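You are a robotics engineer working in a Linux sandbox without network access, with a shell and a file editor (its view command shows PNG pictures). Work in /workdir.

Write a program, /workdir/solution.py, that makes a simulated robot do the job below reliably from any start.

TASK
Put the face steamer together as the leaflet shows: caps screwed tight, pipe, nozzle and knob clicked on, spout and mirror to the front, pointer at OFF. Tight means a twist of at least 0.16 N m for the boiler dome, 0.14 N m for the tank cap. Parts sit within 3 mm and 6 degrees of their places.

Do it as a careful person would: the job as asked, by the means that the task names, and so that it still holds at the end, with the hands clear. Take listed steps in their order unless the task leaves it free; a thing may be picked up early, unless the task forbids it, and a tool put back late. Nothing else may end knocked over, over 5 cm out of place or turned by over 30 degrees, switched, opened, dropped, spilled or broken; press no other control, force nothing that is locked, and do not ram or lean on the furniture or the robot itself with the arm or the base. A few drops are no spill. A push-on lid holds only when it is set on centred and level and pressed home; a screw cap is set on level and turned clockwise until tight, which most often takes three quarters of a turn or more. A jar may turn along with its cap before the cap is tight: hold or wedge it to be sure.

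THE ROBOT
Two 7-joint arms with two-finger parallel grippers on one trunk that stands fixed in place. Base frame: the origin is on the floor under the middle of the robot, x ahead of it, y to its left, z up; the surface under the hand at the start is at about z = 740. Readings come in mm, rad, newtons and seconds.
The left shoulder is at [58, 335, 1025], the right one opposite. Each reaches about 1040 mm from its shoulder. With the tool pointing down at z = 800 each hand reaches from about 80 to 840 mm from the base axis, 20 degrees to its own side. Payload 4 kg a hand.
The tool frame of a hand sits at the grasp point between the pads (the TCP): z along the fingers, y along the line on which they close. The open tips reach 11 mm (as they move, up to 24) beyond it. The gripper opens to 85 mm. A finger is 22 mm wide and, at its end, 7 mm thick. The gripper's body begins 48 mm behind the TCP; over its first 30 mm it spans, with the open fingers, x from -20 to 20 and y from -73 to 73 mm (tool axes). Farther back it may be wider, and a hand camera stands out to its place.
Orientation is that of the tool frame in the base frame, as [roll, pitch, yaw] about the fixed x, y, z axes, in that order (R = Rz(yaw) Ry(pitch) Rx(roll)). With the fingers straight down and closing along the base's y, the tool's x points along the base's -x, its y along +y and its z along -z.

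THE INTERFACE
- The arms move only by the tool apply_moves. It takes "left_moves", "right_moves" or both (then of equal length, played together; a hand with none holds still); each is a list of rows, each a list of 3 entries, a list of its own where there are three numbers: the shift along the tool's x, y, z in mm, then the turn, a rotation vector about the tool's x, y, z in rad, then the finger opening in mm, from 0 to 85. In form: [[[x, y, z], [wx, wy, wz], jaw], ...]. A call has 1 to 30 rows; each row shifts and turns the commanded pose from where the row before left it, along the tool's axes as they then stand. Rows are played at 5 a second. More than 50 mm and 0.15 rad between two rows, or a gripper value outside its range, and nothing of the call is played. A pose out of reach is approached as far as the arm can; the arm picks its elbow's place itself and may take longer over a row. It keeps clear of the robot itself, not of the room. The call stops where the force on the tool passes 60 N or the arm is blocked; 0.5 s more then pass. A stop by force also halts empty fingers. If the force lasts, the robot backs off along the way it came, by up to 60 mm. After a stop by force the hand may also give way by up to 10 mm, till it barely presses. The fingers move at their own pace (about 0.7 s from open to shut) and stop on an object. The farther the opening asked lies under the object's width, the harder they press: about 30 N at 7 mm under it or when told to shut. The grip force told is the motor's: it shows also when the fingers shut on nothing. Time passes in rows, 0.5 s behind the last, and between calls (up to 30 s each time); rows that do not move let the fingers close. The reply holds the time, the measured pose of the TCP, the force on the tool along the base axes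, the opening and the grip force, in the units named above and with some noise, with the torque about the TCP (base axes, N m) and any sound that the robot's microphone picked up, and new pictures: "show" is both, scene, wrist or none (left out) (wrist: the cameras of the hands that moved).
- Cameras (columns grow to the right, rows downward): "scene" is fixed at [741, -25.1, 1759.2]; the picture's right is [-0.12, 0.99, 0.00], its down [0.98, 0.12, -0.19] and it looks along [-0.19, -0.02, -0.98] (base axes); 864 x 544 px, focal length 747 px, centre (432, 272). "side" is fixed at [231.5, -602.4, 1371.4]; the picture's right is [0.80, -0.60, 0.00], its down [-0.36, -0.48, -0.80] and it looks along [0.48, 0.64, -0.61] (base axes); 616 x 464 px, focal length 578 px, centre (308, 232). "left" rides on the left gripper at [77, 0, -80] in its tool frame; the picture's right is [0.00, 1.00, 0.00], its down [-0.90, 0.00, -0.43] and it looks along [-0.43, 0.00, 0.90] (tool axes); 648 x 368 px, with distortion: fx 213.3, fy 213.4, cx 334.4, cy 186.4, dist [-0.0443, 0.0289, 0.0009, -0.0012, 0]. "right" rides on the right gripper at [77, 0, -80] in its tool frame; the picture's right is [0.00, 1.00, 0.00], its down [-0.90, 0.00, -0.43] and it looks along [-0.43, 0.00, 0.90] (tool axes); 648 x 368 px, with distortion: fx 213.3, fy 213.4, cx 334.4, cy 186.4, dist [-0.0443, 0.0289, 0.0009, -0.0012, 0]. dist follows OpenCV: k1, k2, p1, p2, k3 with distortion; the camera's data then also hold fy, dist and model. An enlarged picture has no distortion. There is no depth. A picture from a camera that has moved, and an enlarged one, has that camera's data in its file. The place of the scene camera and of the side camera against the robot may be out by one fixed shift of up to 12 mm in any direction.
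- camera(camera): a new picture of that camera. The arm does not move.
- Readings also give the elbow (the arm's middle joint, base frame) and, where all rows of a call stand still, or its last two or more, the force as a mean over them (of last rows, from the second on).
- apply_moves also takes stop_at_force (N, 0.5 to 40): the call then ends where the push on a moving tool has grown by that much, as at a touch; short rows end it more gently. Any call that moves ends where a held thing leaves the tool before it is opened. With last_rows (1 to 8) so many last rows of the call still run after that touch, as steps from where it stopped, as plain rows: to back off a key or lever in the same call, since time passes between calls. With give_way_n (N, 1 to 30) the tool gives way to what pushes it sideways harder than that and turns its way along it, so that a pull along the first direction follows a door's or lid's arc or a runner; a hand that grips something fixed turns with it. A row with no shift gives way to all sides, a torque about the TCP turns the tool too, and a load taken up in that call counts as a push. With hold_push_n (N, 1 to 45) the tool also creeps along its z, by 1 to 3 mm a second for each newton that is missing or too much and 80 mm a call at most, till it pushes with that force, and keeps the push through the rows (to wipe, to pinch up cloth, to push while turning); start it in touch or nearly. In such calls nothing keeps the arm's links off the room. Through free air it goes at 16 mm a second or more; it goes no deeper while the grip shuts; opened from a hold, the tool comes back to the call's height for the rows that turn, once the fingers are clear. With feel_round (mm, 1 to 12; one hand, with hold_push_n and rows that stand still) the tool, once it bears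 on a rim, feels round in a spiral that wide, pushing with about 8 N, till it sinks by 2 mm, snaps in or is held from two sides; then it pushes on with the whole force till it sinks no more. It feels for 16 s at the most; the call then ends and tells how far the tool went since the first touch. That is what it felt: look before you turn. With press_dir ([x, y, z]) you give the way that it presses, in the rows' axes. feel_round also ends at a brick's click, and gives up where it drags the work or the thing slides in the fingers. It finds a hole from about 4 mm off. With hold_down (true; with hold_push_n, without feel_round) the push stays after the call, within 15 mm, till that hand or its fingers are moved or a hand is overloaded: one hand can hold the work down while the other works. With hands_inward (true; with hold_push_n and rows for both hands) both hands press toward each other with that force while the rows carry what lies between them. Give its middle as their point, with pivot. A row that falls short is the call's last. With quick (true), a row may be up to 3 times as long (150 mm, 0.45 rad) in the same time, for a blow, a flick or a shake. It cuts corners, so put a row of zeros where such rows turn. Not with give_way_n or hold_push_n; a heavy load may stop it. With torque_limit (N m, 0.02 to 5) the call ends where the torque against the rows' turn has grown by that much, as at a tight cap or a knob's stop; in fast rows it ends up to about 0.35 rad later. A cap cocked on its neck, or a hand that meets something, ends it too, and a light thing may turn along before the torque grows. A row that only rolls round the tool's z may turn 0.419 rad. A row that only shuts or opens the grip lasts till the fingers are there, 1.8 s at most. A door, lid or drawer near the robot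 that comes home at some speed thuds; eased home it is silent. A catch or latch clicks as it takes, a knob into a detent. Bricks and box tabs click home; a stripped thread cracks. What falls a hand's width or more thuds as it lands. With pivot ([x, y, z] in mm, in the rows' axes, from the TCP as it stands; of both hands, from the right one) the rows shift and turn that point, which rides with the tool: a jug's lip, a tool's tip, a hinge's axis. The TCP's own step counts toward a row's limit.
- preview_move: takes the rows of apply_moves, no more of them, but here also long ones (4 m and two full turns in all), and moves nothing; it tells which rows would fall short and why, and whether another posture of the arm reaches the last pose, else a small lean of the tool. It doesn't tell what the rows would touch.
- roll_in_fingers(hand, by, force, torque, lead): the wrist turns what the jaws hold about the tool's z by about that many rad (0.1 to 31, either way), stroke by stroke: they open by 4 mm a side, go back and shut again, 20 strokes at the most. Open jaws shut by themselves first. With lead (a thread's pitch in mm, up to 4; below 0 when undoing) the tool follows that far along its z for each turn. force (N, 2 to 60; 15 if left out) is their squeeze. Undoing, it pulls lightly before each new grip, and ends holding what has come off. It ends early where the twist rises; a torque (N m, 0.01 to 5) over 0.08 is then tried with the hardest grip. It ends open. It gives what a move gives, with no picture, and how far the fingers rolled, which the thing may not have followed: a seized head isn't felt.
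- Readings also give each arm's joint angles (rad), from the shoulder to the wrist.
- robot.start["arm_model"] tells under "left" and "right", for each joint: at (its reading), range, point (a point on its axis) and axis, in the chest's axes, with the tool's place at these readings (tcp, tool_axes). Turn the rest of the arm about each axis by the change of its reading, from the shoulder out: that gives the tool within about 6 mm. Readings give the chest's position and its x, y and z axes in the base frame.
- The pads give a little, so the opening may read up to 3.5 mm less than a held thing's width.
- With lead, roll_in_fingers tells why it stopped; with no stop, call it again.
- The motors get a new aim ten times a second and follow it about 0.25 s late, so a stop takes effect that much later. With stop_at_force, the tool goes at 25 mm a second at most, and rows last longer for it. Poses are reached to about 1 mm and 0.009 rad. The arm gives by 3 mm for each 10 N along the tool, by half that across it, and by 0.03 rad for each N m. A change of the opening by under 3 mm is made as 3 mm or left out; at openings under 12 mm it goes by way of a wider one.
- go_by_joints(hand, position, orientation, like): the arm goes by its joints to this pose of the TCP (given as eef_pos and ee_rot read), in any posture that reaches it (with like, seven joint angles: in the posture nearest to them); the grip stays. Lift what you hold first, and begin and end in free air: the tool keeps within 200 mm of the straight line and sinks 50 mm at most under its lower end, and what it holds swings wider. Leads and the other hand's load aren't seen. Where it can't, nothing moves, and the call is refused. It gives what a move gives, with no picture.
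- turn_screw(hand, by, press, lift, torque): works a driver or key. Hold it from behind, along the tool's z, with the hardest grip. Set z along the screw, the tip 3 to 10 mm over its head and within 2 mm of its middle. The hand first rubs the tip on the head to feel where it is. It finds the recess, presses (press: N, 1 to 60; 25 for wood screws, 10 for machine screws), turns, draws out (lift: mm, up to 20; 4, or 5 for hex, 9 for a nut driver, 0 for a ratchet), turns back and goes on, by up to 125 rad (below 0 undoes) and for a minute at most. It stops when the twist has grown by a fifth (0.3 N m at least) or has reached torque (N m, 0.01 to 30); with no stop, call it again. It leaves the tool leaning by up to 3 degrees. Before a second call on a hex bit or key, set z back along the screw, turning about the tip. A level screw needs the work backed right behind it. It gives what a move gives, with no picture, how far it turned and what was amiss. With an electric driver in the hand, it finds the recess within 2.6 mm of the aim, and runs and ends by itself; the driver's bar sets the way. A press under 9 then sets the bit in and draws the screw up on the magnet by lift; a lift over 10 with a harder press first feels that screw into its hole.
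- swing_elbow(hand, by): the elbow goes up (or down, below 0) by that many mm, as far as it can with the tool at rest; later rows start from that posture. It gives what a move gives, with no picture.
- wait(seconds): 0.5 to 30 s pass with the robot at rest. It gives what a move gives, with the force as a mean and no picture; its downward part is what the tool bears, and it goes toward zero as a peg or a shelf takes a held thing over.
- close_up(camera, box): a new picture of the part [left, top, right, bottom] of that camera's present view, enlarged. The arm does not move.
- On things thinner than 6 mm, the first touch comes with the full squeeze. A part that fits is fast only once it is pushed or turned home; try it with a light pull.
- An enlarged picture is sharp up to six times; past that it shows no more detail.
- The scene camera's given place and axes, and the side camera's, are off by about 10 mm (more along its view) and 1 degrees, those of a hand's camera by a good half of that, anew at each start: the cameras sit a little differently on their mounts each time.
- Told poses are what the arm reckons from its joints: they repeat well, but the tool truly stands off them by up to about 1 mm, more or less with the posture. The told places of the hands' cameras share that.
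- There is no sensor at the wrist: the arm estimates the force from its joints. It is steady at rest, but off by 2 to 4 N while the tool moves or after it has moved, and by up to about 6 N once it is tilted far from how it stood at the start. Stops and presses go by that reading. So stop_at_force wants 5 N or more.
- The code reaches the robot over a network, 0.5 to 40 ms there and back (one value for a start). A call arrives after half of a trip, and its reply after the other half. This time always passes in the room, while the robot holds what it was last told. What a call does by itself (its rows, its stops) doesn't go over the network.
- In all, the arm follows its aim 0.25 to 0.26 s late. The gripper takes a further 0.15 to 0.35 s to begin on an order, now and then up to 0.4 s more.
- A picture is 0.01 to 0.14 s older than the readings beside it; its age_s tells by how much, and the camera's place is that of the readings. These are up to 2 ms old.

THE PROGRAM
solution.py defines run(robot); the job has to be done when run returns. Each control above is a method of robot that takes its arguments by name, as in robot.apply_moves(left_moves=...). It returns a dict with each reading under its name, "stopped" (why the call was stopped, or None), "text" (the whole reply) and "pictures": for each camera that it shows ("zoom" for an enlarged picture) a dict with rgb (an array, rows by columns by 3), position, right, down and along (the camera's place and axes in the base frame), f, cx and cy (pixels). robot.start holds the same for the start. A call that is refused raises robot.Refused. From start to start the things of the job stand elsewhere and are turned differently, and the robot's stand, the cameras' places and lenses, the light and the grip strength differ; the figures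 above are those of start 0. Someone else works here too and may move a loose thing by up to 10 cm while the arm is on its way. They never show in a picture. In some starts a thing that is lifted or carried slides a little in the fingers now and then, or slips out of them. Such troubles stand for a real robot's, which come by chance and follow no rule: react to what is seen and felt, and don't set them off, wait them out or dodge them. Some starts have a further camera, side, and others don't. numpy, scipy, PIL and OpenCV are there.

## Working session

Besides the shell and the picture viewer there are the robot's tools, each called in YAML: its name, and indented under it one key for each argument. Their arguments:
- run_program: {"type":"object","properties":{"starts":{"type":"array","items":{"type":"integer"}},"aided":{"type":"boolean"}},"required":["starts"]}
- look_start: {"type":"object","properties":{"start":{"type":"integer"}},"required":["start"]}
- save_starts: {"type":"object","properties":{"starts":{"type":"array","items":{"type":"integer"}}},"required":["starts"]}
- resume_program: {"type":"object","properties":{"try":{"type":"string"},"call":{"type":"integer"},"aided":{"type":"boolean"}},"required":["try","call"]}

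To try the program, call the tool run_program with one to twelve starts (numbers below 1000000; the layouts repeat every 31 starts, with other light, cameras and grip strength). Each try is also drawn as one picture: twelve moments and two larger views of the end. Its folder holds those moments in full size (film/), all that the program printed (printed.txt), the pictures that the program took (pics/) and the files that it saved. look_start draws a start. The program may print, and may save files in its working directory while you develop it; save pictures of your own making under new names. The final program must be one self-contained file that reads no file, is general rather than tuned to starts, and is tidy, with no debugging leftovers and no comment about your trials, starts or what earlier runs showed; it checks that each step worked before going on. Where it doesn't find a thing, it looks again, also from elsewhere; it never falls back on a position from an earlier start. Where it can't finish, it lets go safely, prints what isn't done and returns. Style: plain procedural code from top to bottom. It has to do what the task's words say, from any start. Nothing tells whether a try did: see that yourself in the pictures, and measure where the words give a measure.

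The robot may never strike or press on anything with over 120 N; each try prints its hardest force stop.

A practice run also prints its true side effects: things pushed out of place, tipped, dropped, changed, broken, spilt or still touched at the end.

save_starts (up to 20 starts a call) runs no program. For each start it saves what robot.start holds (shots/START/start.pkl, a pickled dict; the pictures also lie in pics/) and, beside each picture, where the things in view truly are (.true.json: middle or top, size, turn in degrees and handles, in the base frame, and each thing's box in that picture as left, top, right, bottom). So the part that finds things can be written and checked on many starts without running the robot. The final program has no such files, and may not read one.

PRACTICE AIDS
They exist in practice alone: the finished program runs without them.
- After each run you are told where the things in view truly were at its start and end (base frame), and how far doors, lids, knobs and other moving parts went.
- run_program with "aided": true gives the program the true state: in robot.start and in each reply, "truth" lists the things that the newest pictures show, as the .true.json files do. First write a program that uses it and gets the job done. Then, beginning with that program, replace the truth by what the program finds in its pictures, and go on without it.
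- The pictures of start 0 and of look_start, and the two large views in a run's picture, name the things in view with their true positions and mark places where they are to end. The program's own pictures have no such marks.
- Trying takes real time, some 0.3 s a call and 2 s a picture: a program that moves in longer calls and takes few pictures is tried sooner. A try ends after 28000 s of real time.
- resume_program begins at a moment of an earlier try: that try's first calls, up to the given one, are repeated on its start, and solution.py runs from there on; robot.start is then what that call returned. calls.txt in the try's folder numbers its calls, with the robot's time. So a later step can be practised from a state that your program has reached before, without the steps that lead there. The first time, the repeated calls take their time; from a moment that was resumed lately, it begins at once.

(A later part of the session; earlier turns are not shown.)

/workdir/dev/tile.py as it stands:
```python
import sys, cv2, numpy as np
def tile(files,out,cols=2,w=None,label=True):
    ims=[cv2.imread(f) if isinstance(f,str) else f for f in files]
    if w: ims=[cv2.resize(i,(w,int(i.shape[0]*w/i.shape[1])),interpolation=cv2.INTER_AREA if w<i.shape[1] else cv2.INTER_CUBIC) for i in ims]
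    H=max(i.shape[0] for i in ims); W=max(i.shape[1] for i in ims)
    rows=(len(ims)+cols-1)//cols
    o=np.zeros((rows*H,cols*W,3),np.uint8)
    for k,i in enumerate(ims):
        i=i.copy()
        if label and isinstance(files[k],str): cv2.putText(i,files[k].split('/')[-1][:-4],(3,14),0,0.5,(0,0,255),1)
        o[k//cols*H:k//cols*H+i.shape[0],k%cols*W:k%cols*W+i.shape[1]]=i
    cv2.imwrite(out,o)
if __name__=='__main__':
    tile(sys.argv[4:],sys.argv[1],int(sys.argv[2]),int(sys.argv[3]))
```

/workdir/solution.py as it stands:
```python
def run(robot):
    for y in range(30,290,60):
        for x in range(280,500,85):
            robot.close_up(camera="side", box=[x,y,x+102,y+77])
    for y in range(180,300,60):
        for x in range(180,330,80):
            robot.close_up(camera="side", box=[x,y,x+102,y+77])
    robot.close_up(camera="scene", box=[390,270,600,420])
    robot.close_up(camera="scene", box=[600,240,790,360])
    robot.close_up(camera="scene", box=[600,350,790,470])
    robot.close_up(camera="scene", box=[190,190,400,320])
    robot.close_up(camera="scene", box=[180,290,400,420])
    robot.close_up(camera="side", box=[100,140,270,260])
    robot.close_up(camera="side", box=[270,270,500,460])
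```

View /workdir/dev/t1.png

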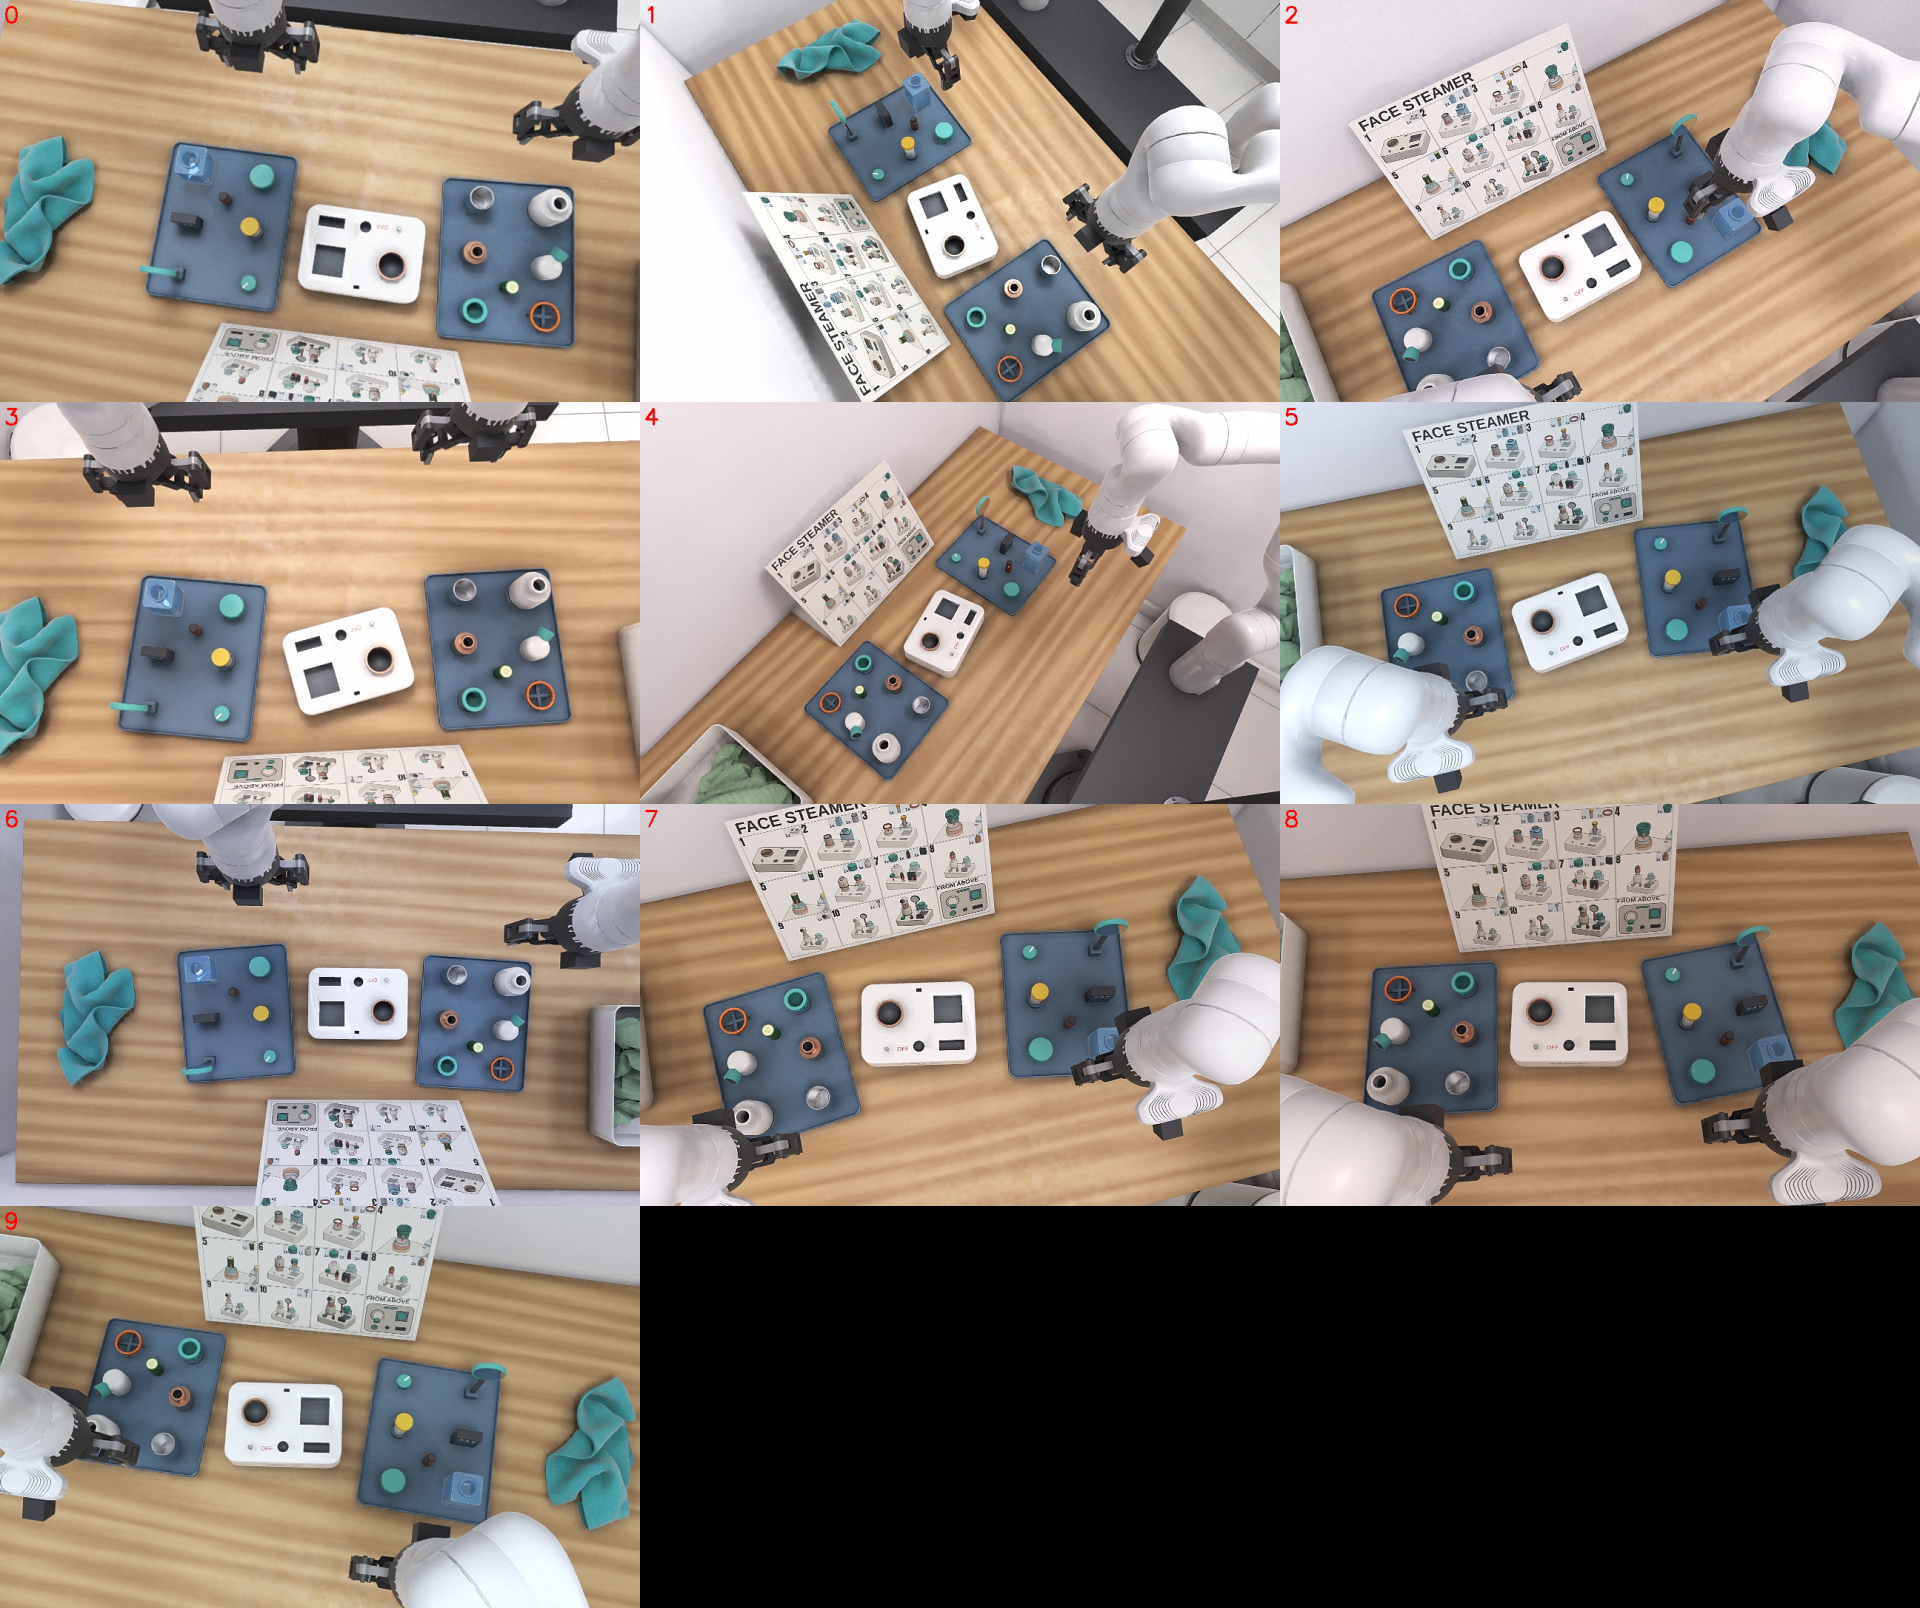

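View /workdir/dev/t2.png

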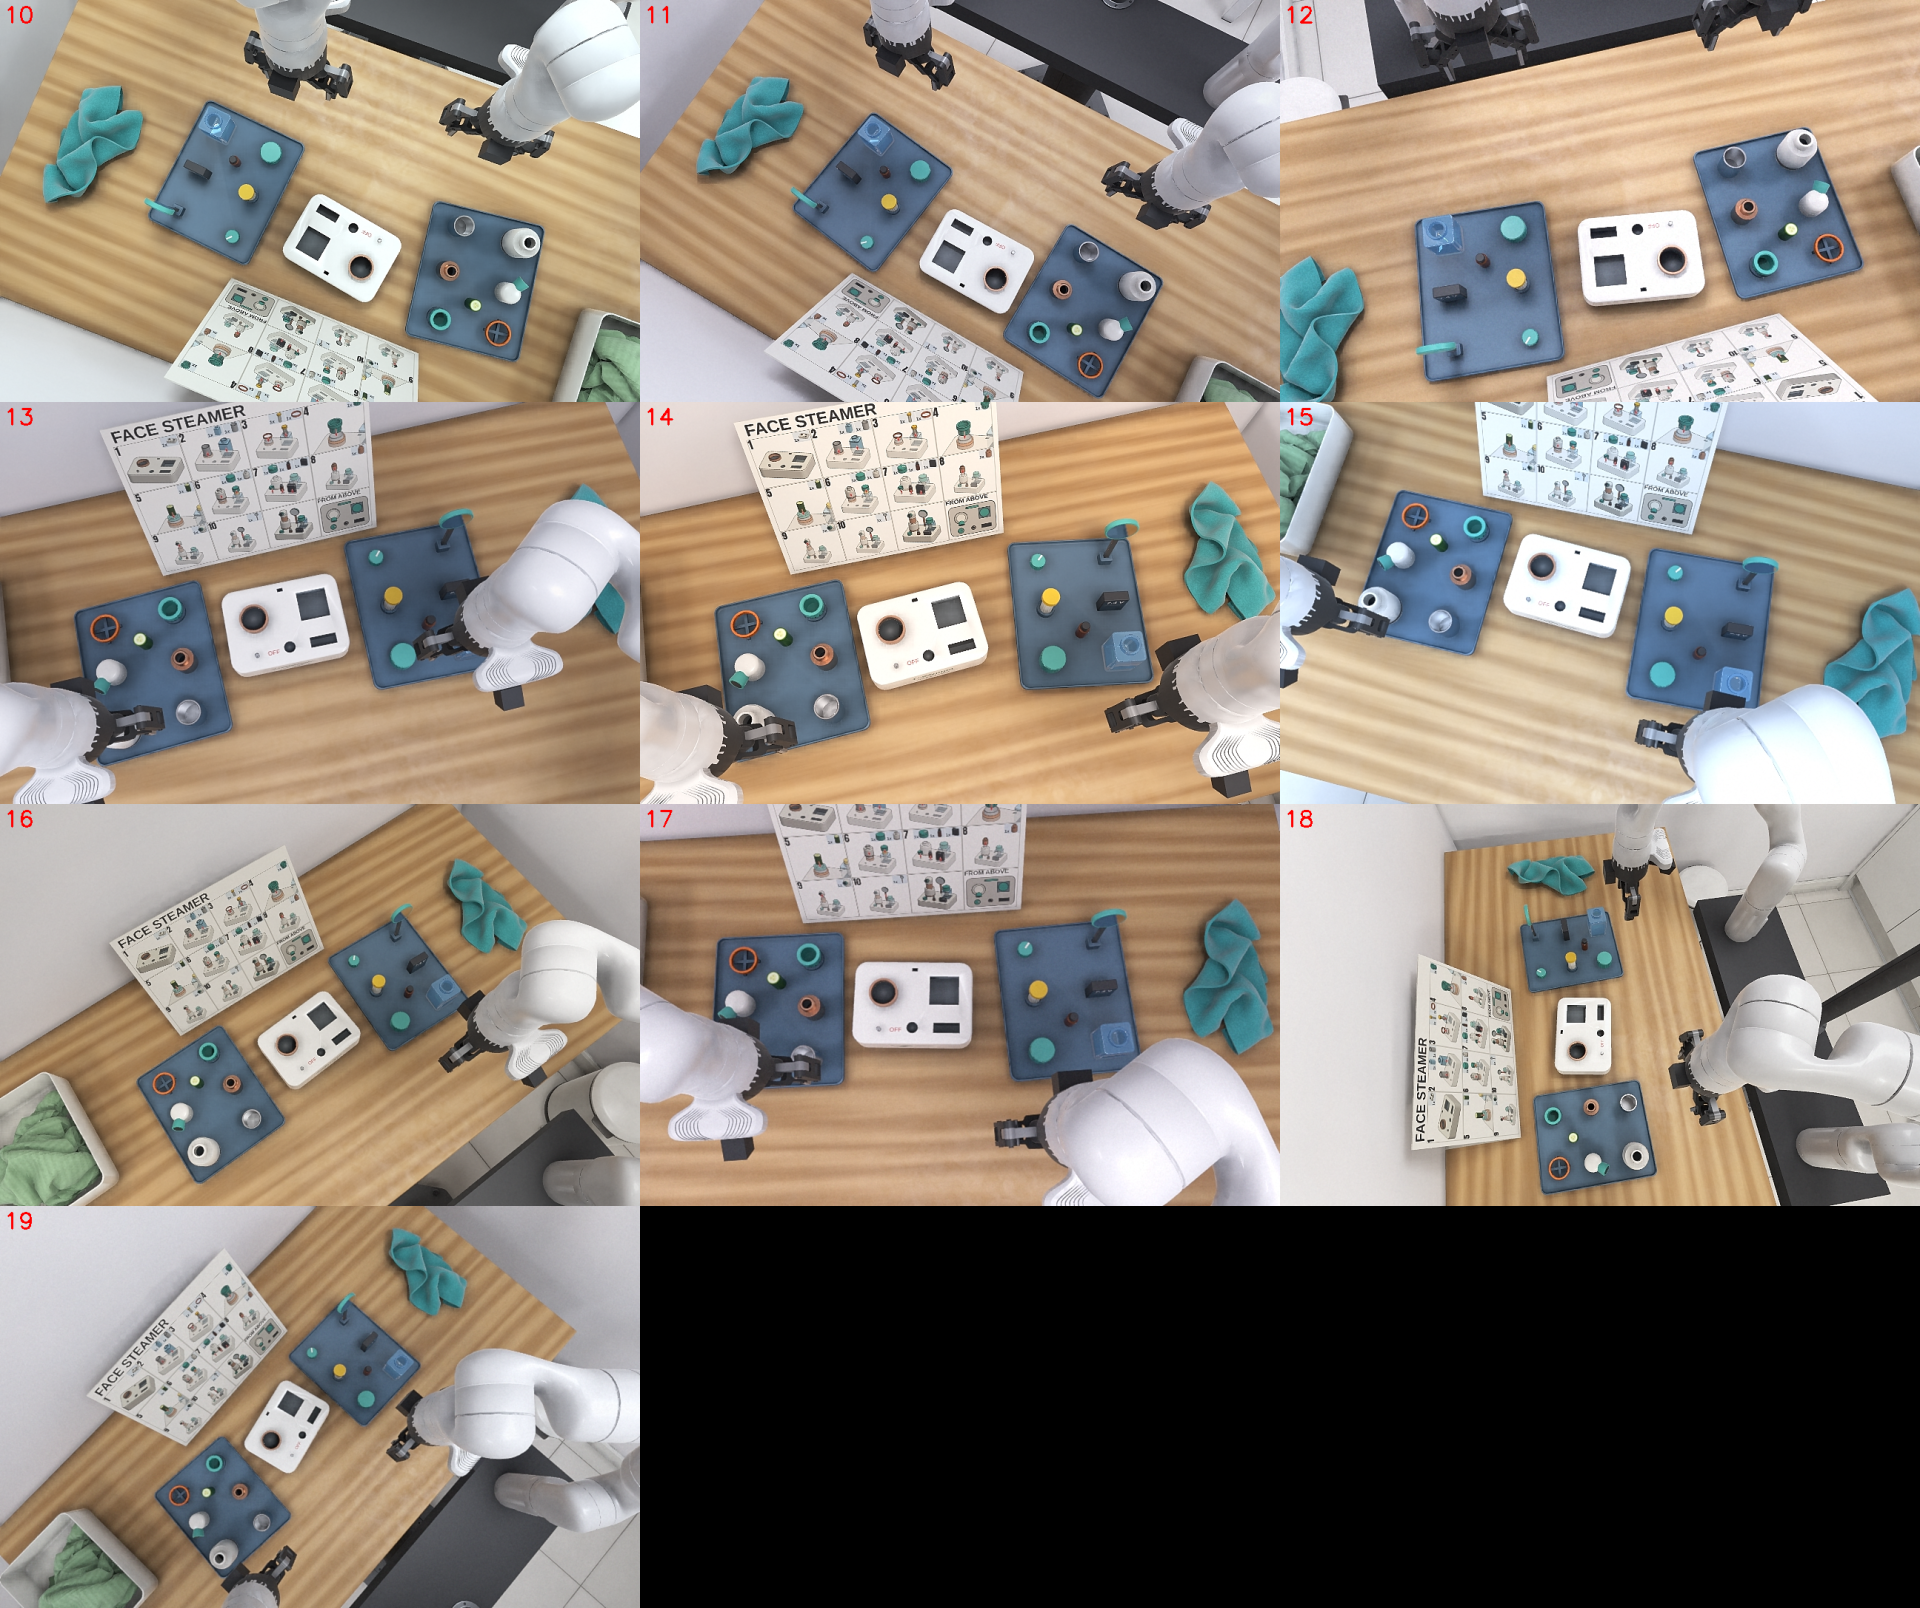

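```bash
cd /workdir; cat > dev/xlib.py <<'E'
import numpy as np, pickle, cv2, time
from scipy.spatial.transform import Rotation as Rot
DOWN=np.diag([-1.,1,-1])
S={}
def Rz(a): return Rot.from_euler('z',a,degrees=True).as_matrix()
def Ry(a): return Rot.from_euler('y',a,degrees=True).as_matrix()
def Rx(a): return Rot.from_euler('x',a,degrees=True).as_matrix()
def tool(yaw=0,lean=0,roll=0): return Rz(yaw)@Ry(-lean)@Rx(roll)@DOWN
def init(robot):
    S['robot']=robot; S['r']=dict(robot.start); S['log']=[]; S['jaw']={h:min(85,robot.start[h+'_grip_width']) for h in('left','right')}
def note(r):
    S['r'].update(r); return r
def pose(h):
    r=S['r']; return np.array(r[h+'_eef_pos'],float), Rot.from_euler('xyz',r[h+'_ee_rot']).as_matrix()
def rows_to(p,R,p1,R1,jaw,step=40,turn=0.14):
    rv=Rot.from_matrix(R.T@R1).as_rotvec()
    n=max(1,int(np.ceil(max(np.linalg.norm(p1-p)/step,np.linalg.norm(rv)/turn))))
    rows=[]; dR=Rot.from_rotvec(rv/n).as_matrix()
    for k in range(n):
        rows.append([(R.T@(p1-p)/n).tolist(),(rv/n).tolist(),float(jaw)]); R=R@dR
    return rows
def brief(h):
    r=S['r']; p,R=pose(h)
    return f"t={r['time']} p={p} rot={r[h+'_ee_rot']} F={r[h+'_wrist_force']} T={r[h+'_wrist_torque']} w={r[h+'_grip_width']} gf={r[h+'_grip_force']} q={r[h+'_joint angles']} stop={r['stopped']}"
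def move(h,p1,R1=None,jaw=None,step=40,say=True,**kw):
    p,R=pose(h); p1=np.array(p1,float)
    if R1 is None: R1=R
    if jaw is not None: S['jaw'][h]=jaw
    rows=rows_to(p,R,p1,R1,S['jaw'][h],step)
    for i in range(0,len(rows),30):
        r=note(S['robot'].apply_moves(**{h+'_moves':rows[i:i+30]},**kw))
    p,R=pose(h)
    if say: print(h,'err',np.round(p-p1,1),np.round(Rot.from_matrix(R@R1.T).as_rotvec(),3),brief(h))
    return r
def proj(c,P):
    d=np.atleast_2d(P)-c['position']
    x=d@c['right']; y=d@c['down']; z=d@c['along']
    return np.c_[c['cx']+c['f']*x/z,c['cy']+c['f']*y/z]
def cam_now(h):
    p,R=pose(h)
    a=np.array([-0.43,0,0.903]); a/=np.linalg.norm(a); r=np.array([0,1.,0]); d=np.cross(a,r)
    return dict(position=p+R@[77,0,-80],right=R@r,down=R@d,along=R@a,f=213.3,cx=334.4,cy=186.4)
def zoom(h,P,rad,tag=''):
    c=cam_now(h); P=np.array(P,float); u,v=proj(c,P)[0]
    z=(P-c['position'])@c['along']; hh=min(183,max(30,213*rad/z)); ww=min(323,hh*648/368)
    u=np.clip(u,ww,648-ww); v=np.clip(v,hh,368-hh)
    box=[int(u-ww),int(v-hh),int(u+ww),int(v+hh)]
    r=S['robot'].close_up(camera=h,box=box)
    pic=r['pictures']['zoom']
    S['log'].append(dict(tag=tag,hand=h,pic=pic,pose=pose(h),box=box,r={k:v for k,v in r.items() if k!='pictures'}))
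    return pic
def save(): pickle.dump(S['log'],open('log.pkl','wb'))
E
cat dev/xlib.py > solution.py; cat >> solution.py <<'E'
def run(robot):
    init(robot)
    print(robot.start.get('truth'))
    H=np.array([642,15,790.])
    move('right',[400,-330,1000],tool(0))
    for h,sg in (('left',1),('right',-1)):
        for yaw,lean,z,dx,dy in [(0,0,1000,0,0),(0,0,900,0,0),(0,0,860,-20,0),(45,0,880,0,0),(90,0,900,0,0),(135,0,900,0,0),(180,0,900,0,0),(90,15,900,0,-40),(0,20,900,-30,0),(0,-10,900,-30,0),(0,0,900,0,60),(0,0,900,-50,-60)]:
            r=move(h,[H[0]+dx,H[1]+sg*dy,z],tool(sg*yaw,lean))
            r=note(robot.wait(seconds=0.5)); print('   after wait',brief(h))
            zoom(h,H,100,'housing')
        print(r['text']); print(S['log'][-1]['r'])
        move(h,[400,sg*330,1000],tool(0))
    save()
E
```

```text
(no output)
```

run_program:
  starts: [0]
  aided: true

```text
start 0: the program ran to its end; ended at 79 s after 75 calls; force stops 0; side effects: none; picture: runs/005_start0/film.png
truly, at the start (base frame, mm): steamer housing middle [642.0, 15.0, 772.0], turned -91.0 degrees; boiler cup middle [521.0, 212.0, 772.0], turned -88.0 degrees; sealing ring middle [711.0, 345.0, 755.0], turned -88.0 degrees; herb basket middle [716.0, 220.0, 759.0], turned -88.0 degrees; cucumber chunk middle [668.0, 278.0, 764.0], turned -88.0 degrees; water tank middle [520.0, -301.0, 790.0], turned -91.0 degrees; filter cartridge middle [622.0, -182.0, 779.0], turned -91.0 degrees; battery pack middle [620.0, -302.0, 772.0], turned -91.0 degrees; scent vial middle [571.0, -242.0, 768.0], turned -91.0 degrees; stem mirror middle [717.0, -309.0, 821.0], turned -91.0 degrees; boiler dome middle [521.0, 337.0, 783.0], turned -88.0 degrees; steam pipe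 middle [616.0, 211.0, 771.0], turned -88.0 degrees; nozzle head middle [617.0, 347.0, 769.0], turned -123.0 degrees; tank cap middle [522.0, -181.0, 758.0], turned -91.0 degrees; timer knob middle [717.0, -179.0, 753.0], turned -41.0 degrees; blue boiler tray middle [618.0, 276.0, 746.0], turned -88.0 degrees
truly, at the end (base frame, mm): steamer housing middle [642.0, 15.0, 772.0], turned -91.0 degrees; boiler cup middle [521.0, 212.0, 772.0], turned -88.0 degrees; sealing ring middle [711.0, 345.0, 755.0], turned -88.0 degrees; herb basket middle [716.0, 220.0, 759.0], turned -88.0 degrees; cucumber chunk middle [668.0, 278.0, 764.0], turned -88.0 degrees; water tank middle [520.0, -301.0, 790.0], turned -91.0 degrees; filter cartridge middle [622.0, -182.0, 779.0], turned -91.0 degrees; battery pack middle [620.0, -302.0, 772.0], turned -91.0 degrees; scent vial middle [571.0, -242.0, 768.0], turned -91.0 degrees; stem mirror middle [717.0, -309.0, 821.0], turned -91.0 degrees; boiler dome middle [521.0, 337.0, 783.0], turned -88.0 degrees; steam pipe middle [616.0, 211.0, 771.0], turned -88.0 degrees; nozzle head middle [617.0, 347.0, 769.0], turned -123.0 degrees; tank cap middle [522.0, -181.0, 758.0], turned -91.0 degrees; timer knob middle [717.0, -179.0, 753.0], turned -41.0 degrees; blue boiler tray middle [618.0, 276.0, 746.0], turned -88.0 degrees
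ame': 'steamer housing', 'centre': [642.0, 15.0, 772.0], 'size': [210.0, 150.0, 64.0], 'yaw': -91.0, 'tilt': 0, 'foot_top_z': [740.0, 804.0]}, {'name': 'boiler cup', 'centre': [521.0, 212.0, 772.0], 'size': [42.0, 42.0, 56.0], 'yaw': -88.0, 'tilt': 0, 'foot_top_z': [744.0, 800.0]}, {'name': 'sealing ring', 'centre': [711.0, 345.0, 755.0], 'size': [51.0, 51.0, 9.0], 'yaw': -88.0, 'tilt': 0, 'foot_top_z': [751.0, 760.0]}, {'name': 'herb basket', 'centre': [716.0, 220.0, 759.0], 'size': [42.0, 42.0, 31.0], 'yaw': -88.0, 'tilt': 0, 'foot_top_z': [744.0, 775.0]}, {'name': 'cucumber chunk', 'centre': [668.0, 278.0, 764.0], 'size': [24.0, 24.0, 40.0], 'yaw': -88.0, 'tilt': 0, 'foot_top_z': [744.0, 784.0]}, {'name': 'water tank', 'centre': [520.0, -301.0, 790.0], 'size': [52.0, 52.0, 92.0], 'yaw': -91.0, 'tilt': 0, 'foot_top_z': [744.0, 836.0]}, {'name': 'filter cartridge', 'centre': [622.0, -182.0, 779.0], 'size': [31.0, 31.0, 71.0], 'yaw': -91.0, 'tilt': 0, 'foot_top_z': [744.0, 815.0]}, {'name': 'battery pack', 'centre': [620.0, -302.0, 772.0], 'size': [46.0, 18.0, 56.0], 'yaw': -91.0, 'tilt': 0, 'foot_top_z': [744.0, 800.0]}, {'name': 'scent vial', 'centre': [571.0, -242.0, 768.0], 'size': [20.0, 20.0, 48.0], 'yaw': -91.0, 'tilt': 0, 'foot_top_z': [744.0, 792.0]}, {'name': 'stem mirror', 'centre': [717.0, -309.0, 821.0], 'size': [58.0, 10.0, 154.0], 'yaw': -91.0, 'tilt': 1, 'foot_top_z': [744.0, 898.0]}, {'name': 'boiler dome', 'centre': [521.0, 337.0, 783.0], 'size': [60.0, 60.0, 79.0], 'yaw': -88.0, 'tilt': 0, 'foot_top_z': [744.0, 823.0]}, {'name': 'steam pipe', 'centre': [616.0, 211.0, 771.0], 'size': [40.0, 40.0, 54.0], 'yaw': -88.0, 'tilt': 0, 'foot_top_z': [744.0, 798.0]}, {'name': 'nozzle head', 'centre': [617.0, 347.0, 769.0], 'size': [42.0, 62.0, 50.0], 'yaw': -123.0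, 'tilt': 0, 'foot_top_z': [744.0, 794.0]}, {'name': 'tank cap', 'centre': [522.0, -181.0, 758.0], 'size': [45.0, 45.0, 28.0], 'yaw': -91.0, 'tilt': 0, 'foot_top_z': [744.0, 772.0]}, {'name': 'timer knob', 'centre': [717.0, -179.0, 753.0], 'size': [28.0, 28.0, 18.0], 'yaw': -41.0, 'tilt': 0, 'foot_top_z': [744.0, 762.0]}, {'name': 'blue boiler tray', 'centre': [618.0, 276.0, 746.0], 'size': [240.0, 290.0, 12.0], 'yaw': -88.0, 'tilt': 0, 'foot_top_z': [740.0, 752.0]}]}
right err [1.1 0.4 1.5] [ 0.002 -0.002  0.002] t=79.1 p=[ 401.1 -329.6 1001.5] rot=[3.14, 0.002, -3.14] F=[-1.0, 0.3, -1.1] T=[-0.09, -0.18, 0.02] w=85.2 gf=0.0 q=[-0.332, 0.15, -0.375, 1.861, 0.058, 1.141, 3.081] stop=None
```

```bash
cd /workdir; ls runs/005_start0; cut -c1-260 runs/005_start0/printed.txt | sed -n '2,75p'; R=runs/005_start0/pics; python3 dev/tile.py dev/t1.png 3 0 $(ls $R/*zoom.png | head -15)
```

```text
calls.txt
film
film.png
log.pkl
pics
printed.txt
solution.py
right err [-0.4 -0.3  0.1] [ 0.002 -0.    -0.   ] t=1.7 p=[ 399.6 -330.3 1000.1] rot=[3.14, 0.0, -3.142] F=[-0.6, 0.9, 0.6] T=[-0.22, -0.06, -0.01] w=85.2 gf=0.0 q=[-0.557, 0.178, -0.641, 1.861, 0.113, 1.141, 3.019] stop=None
left err [-0.1 -0.5 -0.7] [0.004 0.002 0.002] t=4.0 p=[641.9  14.5 999.3] rot=[3.138, -0.002, -3.14] F=[0.1, -0.9, 0.0] T=[0.08, 0.15, 0.02] w=85.2 gf=0.0 q=[0.407, 1.033, -0.541, 0.382, 0.469, 1.775, 2.536] stop=None
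   after wait t=5.0 p=[642.   15.  999.8] rot=[3.14, 0.0, -3.14] F=[0.1, -0.9, -0.1] T=[0.08, 0.16, 0.01] w=85.2 gf=0.1 q=[0.405, 1.031, -0.543, 0.386, 0.469, 1.773, 2.536] stop=None
left err [-0.2 -0.2  0.8] [0.002 0.    0.002] t=6.2 p=[641.8  14.8 900.8] rot=[3.14, 0.0, -3.14] F=[0.1, -0.8, 2.2] T=[0.09, 0.13, -0.11] w=85.2 gf=0.0 q=[0.335, 1.04, -0.543, 0.717, 0.466, 1.466, 2.456] stop=None
   after wait t=7.2 p=[641.7  14.8 899.9] rot=[3.14, -0.002, -3.14] F=[0.4, -0.7, 0.7] T=[-0.04, 0.09, -0.05] w=85.2 gf=0.0 q=[0.335, 1.042, -0.543, 0.719, 0.466, 1.466, 2.456] stop=None
left err [0.8 0.2 0.4] [ 0.002 -0.002  0.002] t=8.1 p=[622.8  15.2 860.4] rot=[3.14, 0.002, -3.14] F=[0.5, 0.0, 0.3] T=[0.05, 0.2, 0.16] w=85.2 gf=0.0 q=[0.314, 1.025, -0.539, 0.902, 0.473, 1.316, 2.395] stop=None
   after wait t=9.1 p=[622.5  14.8 860. ] rot=[3.14, -0.002, -3.14] F=[0.5, -0.1, 0.1] T=[0.05, 0.22, 0.16] w=85.2 gf=0.0 q=[0.314, 1.025, -0.541, 0.901, 0.473, 1.318, 2.396] stop=None
left err [-0.2 -0.1 -0.7] [-0.004 -0.004 -0.006] t=10.8 p=[641.8  14.9 879.3] rot=[-3.136, 0.0, -2.362] F=[-0.5, 0.3, 0.8] T=[0.02, -0.07, -0.04] w=85.2 gf=0.0 q=[0.368, 1.026, -0.391, 0.775, 0.339, 1.381, 1.719] stop=None
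   after wait t=11.8 p=[641.8  15.1 879.6] rot=[-3.136, 0.0, -2.365] F=[-0.4, 0.4, 1.0] T=[0.0, -0.06, -0.04] w=85.2 gf=0.2 q=[0.367, 1.026, -0.393, 0.777, 0.339, 1.381, 1.721] stop=None
left err [ 0.1 -0.1  0.5] [ 0.    -0.006  0.004] t=13.7 p=[642.1  14.9 900.5] rot=[-3.136, 0.0, -1.567] F=[1.2, 0.6, 0.2] T=[-0.18, 0.21, -0.23] w=85.2 gf=0.0 q=[0.419, 0.998, -0.246, 0.735, 0.209, 1.422, 0.984] stop=None
   after wait t=14.7 p=[642.   15.1 900. ] rot=[-3.138, 0.0, -1.569] F=[1.2, 0.6, 0.1] T=[-0.17, 0.23, -0.23] w=85.2 gf=0.0 q=[0.417, 0.998, -0.246, 0.735, 0.209, 1.421, 0.986] stop=None
left err [-0.2  0.   0.4] [-0.005  0.005 -0.002] t=16.4 p=[641.8  15.  900.4] rot=[3.134, 0.0, -0.787] F=[0.7, 0.7, 0.5] T=[-0.06, 0.07, -0.14] w=85.2 gf=0.0 q=[0.457, 0.993, -0.106, 0.728, 0.084, 1.424, 0.258] stop=None
   after wait t=17.4 p=[641.8  15.1 899.7] rot=[3.134, 0.0, -0.789] F=[0.7, 1.1, 0.5] T=[-0.11, 0.05, -0.14] w=85.2 gf=0.0 q=[0.457, 0.993, -0.106, 0.73, 0.084, 1.424, 0.26] stop=None
left err [0.6 0.1 0.6] [0.002 0.    0.004] t=19.4 p=[642.6  15.1 900.6] rot=[-3.14, 0.0, 0.004] F=[0.1, 0.1, 1.2] T=[0.02, 0.04, -0.01] w=85.2 gf=0.0 q=[0.508, 0.988, 0.042, 0.731, -0.035, 1.424, -0.483] stop=None
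   after wait t=20.4 p=[642.6  15.1 900.4] rot=[-3.14, 0.0, 0.004] F=[0.0, 0.0, 1.3] T=[0.04, 0.02, -0.01] w=85.2 gf=0.1 q=[0.508, 0.988, 0.042, 0.731, -0.035, 1.424, -0.482] stop=None
left err [-2.7 13.  -0.7] [-0.061 -0.069  0.454] t=25.6 p=[639.3 -12.  899.3] rot=[-3.088, 0.187, -1.105] F=[0.8, 0.5, -0.3] T=[0.13, 0.29, 0.01] w=85.2 gf=0.1 q=[0.614, 1.304, 0.951, 0.035, -0.794, 1.951, 0.571] stop=None
   after wait t=26.6 p=[639.3 -12.  899.2] rot=[-3.088, 0.187, -1.105] F=[0.8, 0.5, -0.2] T=[0.13, 0.29, 0.0] w=85.2 gf=0.1 q=[0.614, 1.304, 0.951, 0.035, -0.794, 1.95, 0.571] stop=None
left err [ 0.5 -0.1  0.8] [-0.001  0.    -0.   ] t=30.3 p=[612.5  14.9 900.8] rot=[-3.14, 0.349, 3.142] F=[0.6, 1.2, 0.1] T=[-0.24, 0.02, -0.21] w=85.2 gf=0.1 q=[0.988, 0.775, 0.693, 1.398, -0.408, 0.812, 2.855] stop=None
   after wait t=31.3 p=[612.6  15.1 900.7] rot=[-3.138, 0.349, -3.14] F=[0.5, 1.0, 0.0] T=[-0.22, 0.01, -0.2] w=85.2 gf=0.0 q=[0.986, 0.775, 0.693, 1.398, -0.408, 0.812, 2.855] stop=None
left err [-0.1  0.5  0.1] [ 0.006 -0.008 -0.003] t=32.8 p=[611.9  15.5 900.1] rot=[3.135, -0.167, 3.14] F=[1.3, 0.1, 0.8] T=[-0.06, 0.13, 0.02] w=85.2 gf=0.1 q=[0.548, 1.065, 0.258, 0.586, -0.286, 1.663, 2.738] stop=None
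   after wait t=33.8 p=[611.8  15.5 899.7] rot=[3.136, -0.169, 3.14] F=[0.3, 0.0, 1.0] T=[-0.01, 0.01, 0.0] w=85.2 gf=0.0 q=[0.546, 1.066, 0.258, 0.585, -0.288, 1.663, 2.738] stop=None
left err [-0.7 -0.3 -0.3] [-0.008  0.007  0.004] t=34.7 p=[641.3  74.7 899.7] rot=[-3.134, -0.007, -3.138] F=[0.2, 0.5, 0.8] T=[-0.06, 0.1, -0.02] w=85.2 gf=0.0 q=[0.515, 0.908, 0.274, 0.918, -0.23, 1.344, 2.848] stop=None
   after wait t=35.7 p=[641.2  75.2 899.2] rot=[-3.138, -0.004, -3.137] F=[-0.7, 0.1, 1.3] T=[-0.07, -0.04, -0.03] w=85.2 gf=0.1 q=[0.517, 0.908, 0.278, 0.922, -0.227, 1.34, 2.847] stop=None
left err [ 0.1  0.  -0.5] [ 0.002  0.002 -0.002] t=37.0 p=[592.1 -45.  899.5] rot=[3.14, -0.002, 3.14] F=[1.8, -0.7, 0.2] T=[0.11, 0.31, 0.03] w=85.2 gf=0.1 q=[0.712, 0.956, 0.286, 0.817, -0.236, 1.396, 2.642] stop=None
   after wait t=38.0 p=[592.2 -45.1 900.2] rot=[3.14, -0.002, 3.14] F=[1.3, -0.6, 0.8] T=[0.06, 0.22, -0.05] w=85.2 gf=0.1 q=[0.712, 0.956, 0.286, 0.813, -0.236, 1.398, 2.641] stop=None
time: 38.0
left_eef_pos: [592.2, -45.1, 900.2]
left_ee_rot: [3.14, -0.002, 3.14]
left_wrist_force: [1.3, -0.6, 0.8]
left_mean force: [1.36, -0.78, 0.81]
left_wrist_torque: [0.06, 0.22, -0.05]
left_grip_width: 85.2
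left_grip_force: 0.1
left_joint angles: [0.712, 0.956, 0.286, 0.813, -0.236, 1.398, 2.641]
left_elbow: [325.0, 109.1, 1266.1]
right_eef_pos: [399.9, -329.6, 999.9]
right_ee_rot: [3.142, 0.0, -3.14]
right_wrist_force: [-1.0, -0.3, 0.0]
right_mean force: [-1.0, -0.37, 0.0]
right_wrist_torque: [0.07, -0.18, -0.03]
right_grip_width: 85.2
right_grip_force: 0.1
right_joint angles: [-0.553, 0.178, -0.641, 1.859, 0.117, 1.141, 3.016]
right_elbow: [117.0, -372.8, 1439.9]
chest position: [-0.1, -0.0, 1024.6]
chest axes: [[1.0, 0.0, 0.0], [0.0, 1.0, 0.0], [0.0, 0.0, 1.0]]
{'stopped': None, 'text': '1.93 times; it has an f, cx and cy of its own', '1.93 times; it has an f, cx and cy of its own': '', 'truth': [{'name': 'steamer housing', 'centre': [642.0, 15.0, 772.0], 'size': [210.0, 150.0, 64.0], 'yaw': -91.0, 'tilt': 0, 'foot_t
left err [ 0.1 -0.3  0.4] [-0.002 -0.003 -0.004] t=41.2 p=[ 400.1  329.7 1000.4] rot=[-3.14, 0.003, 3.138] F=[0.9, -2.1, 0.2] T=[0.42, -0.03, -0.1] w=85.2 gf=0.0 q=[-0.391, 0.155, -0.445, 1.864, 0.072, 1.134, 3.067] stop=None
right err [-0.6 -0.2 -0.5] [-0.    -0.     0.002] t=44.5 p=[641.4  14.8 999.5] rot=[3.142, 0.0, -3.14] F=[-1.5, -0.3, -0.3] T=[0.09, -0.4, 0.07] w=85.2 gf=0.1 q=[0.506, 1.131, -0.497, 0.131, 0.473, 1.894, 2.571] stop=None
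   after wait t=45.5 p=[642.2  14.  999.4] rot=[3.142, 0.0, -3.14] F=[-1.7, -0.1, 0.0] T=[0.03, -0.43, 0.09] w=85.2 gf=0.0 q=[0.506, 1.133, -0.497, 0.129, 0.473, 1.894, 2.573] stop=None
right err [ 0.8 -1.   1.3] [-0.002 -0.002 -0.   ] t=46.7 p=[642.8  14.  901.3] rot=[-3.14, 0.002, -3.142] F=[-0.8, -0.6, 0.6] T=[0.07, -0.19, 0.01] w=85.2 gf=0.1 q=[0.407, 1.087, -0.513, 0.597, 0.452, 1.522, 2.456] stop=None
   after wait t=47.7 p=[641.6  15.  901.1] rot=[3.142, 0.0, -3.14] F=[-1.3, -1.0, 0.5] T=[0.08, -0.26, -0.02] w=85.2 gf=0.0 q=[0.407, 1.086, -0.515, 0.604, 0.452, 1.518, 2.454] stop=None
right err [ 0.7 -0.9  0. ] [-0.004 -0.001 -0.009] t=48.7 p=[622.7  14.1 860. ] rot=[-3.138, 0.001, 3.133] F=[-1.1, 0.2, 0.7] T=[-0.1, -0.23, 0.03] w=85.2 gf=0.1 q=[0.382, 1.059, -0.511, 0.806, 0.456, 1.358, 2.381] stop=None
   after wait t=49.7 p=[622.3  14.6 859.5] rot=[-3.14, 0.0, 3.135] F=[-1.3, 0.5, 0.1] T=[-0.13, -0.26, 0.08] w=85.2 gf=0.0 q=[0.382, 1.061, -0.511, 0.805, 0.456, 1.36, 2.382] stop=None
right err [0.  0.2 0.2] [-0.     0.     0.006] t=51.4 p=[642.   15.2 880.2] rot=[3.142, 0.0, 2.362] F=[-2.0, 0.2, -2.2] T=[-0.11, -0.29, -0.02] w=85.2 gf=0.1 q=[0.433, 1.08, -0.375, 0.646, 0.332, 1.452, 1.707] stop=None
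   after wait t=52.4 p=[641.9  15.1 880.3] rot=[-3.14, 0.0, 2.362] F=[-1.8, 0.2, -2.1] T=[-0.06, -0.26, -0.01] w=85.2 gf=0.1 q=[0.433, 1.08, -0.375, 0.646, 0.332, 1.452, 1.705] stop=None
right err [-0.2  0.3 -0.3] [ 0.002  0.002 -0.005] t=54.2 p=[641.8  15.3 899.7] rot=[-3.14, -0.002, 1.566] F=[-1.3, -0.5, -0.9] T=[0.04, -0.25, -0.11] w=85.2 gf=0.1 q=[0.468, 1.056, -0.248, 0.609, 0.213, 1.491, 0.956] stop=None
   after wait t=55.2 p=[641.9  15.4 900. ] rot=[3.141, -0.002, 1.566] F=[-1.3, -0.6, -1.0] T=[0.04, -0.26, -0.11] w=85.2 gf=0.1 q=[0.468, 1.056, -0.248, 0.609, 0.213, 1.491, 0.956] stop=None
right err [-0.1  0.2 -0.5] [0.004 0.001 0.004] t=56.9 p=[641.9  15.2 899.5] rot=[-3.138, -0.002, 0.789] F=[-0.3, -0.6, 0.1] T=[0.12, -0.08, -0.12] w=85.2 gf=0.0 q=[0.499, 1.047, -0.122, 0.613, 0.103, 1.484, 0.22] stop=None
   after wait t=57.9 p=[642.2  14.9 899.7] rot=[-3.138, -0.002, 0.79] F=[-0.4, -0.6, 0.1] T=[0.13, -0.08, -0.13] w=85.2 gf=0.0 q=[0.499, 1.047, -0.122, 0.613, 0.103, 1.484, 0.222] stop=None
right err [-0.3 -0.1 -0.2] [-0.002  0.004 -0.002] t=59.7 p=[641.7  14.9 899.8] rot=[3.14, 0.004, -0.002] F=[-0.2, 0.8, -0.1] T=[-0.18, -0.08, -0.04] w=85.2 gf=0.1 q=[0.536, 1.045, 0.009, 0.609, -0.007, 1.491, -0.532] stop=None
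   after wait t=60.7 p=[641.8  14.6 899.7] rot=[3.14, 0.003, 0.0] F=[-0.1, 0.8, -0.1] T=[-0.18, -0.08, -0.04] w=85.2 gf=0.0 q=[0.534, 1.045, 0.007, 0.609, -0.007, 1.491, -0.529] stop=None
right err [ -1.8 -23.9  -0.6] [ 0.122 -0.133 -0.896] t=63.0 p=[640.2  31.1 899.4] rot=[3.077, 0.099, 0.661] F=[-1.8, -0.2, -1.5] T=[0.0, -0.36, 0.03] w=85.2 gf=0.0 q=[0.588, 1.304, 0.098, 0.035, -0.023, 1.895, 0.099] stop=None
   after wait t=64.0 p=[640.2  31.  899.4] rot=[3.077, 0.099, 0.659] F=[-1.8, -0.2, -1.5] T=[0.0, -0.36, 0.04] w=85.2 gf=0.1 q=[0.588, 1.304, 0.098, 0.035, -0.021, 1.895, 0.099] stop=None
right err [-0.3 -0.9 -0.8] [0.001 0.002 0.006] t=68.1 p=[611.7  14.1 899.2] rot=[3.141, 0.347, -3.136] F=[-0.9, 0.3, -0.1] T=[0.1, -0.18, 0.21] w=85.2 gf=0.1 q=[0.517, 0.761, -0.258, 1.3, 0.518, 0.881, 2.173] stop=None
   after wait t=69.1 p=[611.9  14.4 899.7] rot=[3.14, 0.347, -3.142] F=[-0.8, 0.3, -0.2] T=[0.09, -0.14, 0.18] w=85.2 gf=0.1 q=[0.517, 0.761, -0.258, 1.299, 0.517, 0.883, 2.171] stop=None
right err [-0.3  0.5  0.2] [0.002 0.003 0.003] t=70.6 p=[611.7  15.5 900.2] rot=[3.14, -0.178, -3.138] F=[-1.7, -0.9, -1.3] T=[0.08, -0.32, 0.01] w=85.2 gf=0.0 q=[0.457, 1.168, -0.354, 0.393, 0.223, 1.751, 2.545] stop=None
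   after wait t=71.6 p=[611.8  15.3 900.3] rot=[-3.142, -0.178, -3.14] F=[-1.4, -1.2, -0.6] T=[0.11, -0.28, 0.01] w=85.2 gf=0.1 q=[0.457, 1.168, -0.353, 0.389, 0.223, 1.752, 2.543] stop=None
right err [-0.5 -0.5  0.2] [-0.     0.003 -0.002] t=72.7 p=[641.5 -45.5 900.2] rot=[3.142, -0.003, 3.14] F=[-1.3, -0.1, -0.2] T=[0.05, -0.21, -0.01] w=85.2 gf=0.1 q=[0.335, 0.969, -0.339, 0.819, 0.281, 1.391, 2.555] stop=None
   after wait t=73.7 p=[641.9 -45.1 900.1] rot=[-3.14, -0.003, 3.14] F=[-1.1, 0.1, 0.1] T=[0.02, -0.17, 0.02] w=85.2 gf=0.0 q=[0.337, 0.97, -0.339, 0.815, 0.281, 1.395, 2.555] stop=None
right err [ 0.  -0.4 -0.3] [-0.002 -0.005 -0.002] t=75.0 p=[592.   74.6 899.7] rot=[-3.14, 0.005, 3.14] F=[-1.0, -1.0, -0.7] T=[0.22, -0.28, -0.06] w=85.2 gf=0.1 q=[0.555, 1.031, -0.33, 0.681, 0.288, 1.456, 2.377] stop=None
   after wait t=76.0 p=[591.9  74.7 899.8] rot=[3.138, 0.004, 3.141] F=[-1.0, -0.1, 0.1] T=[0.11, -0.29, -0.05] w=85.2 gf=0.1 q=[0.552, 1.028, -0.332, 0.686, 0.284, 1.45, 2.379] stop=None
time: 76.0
left_eef_pos: [400.1, 329.8, 1000.1]
```

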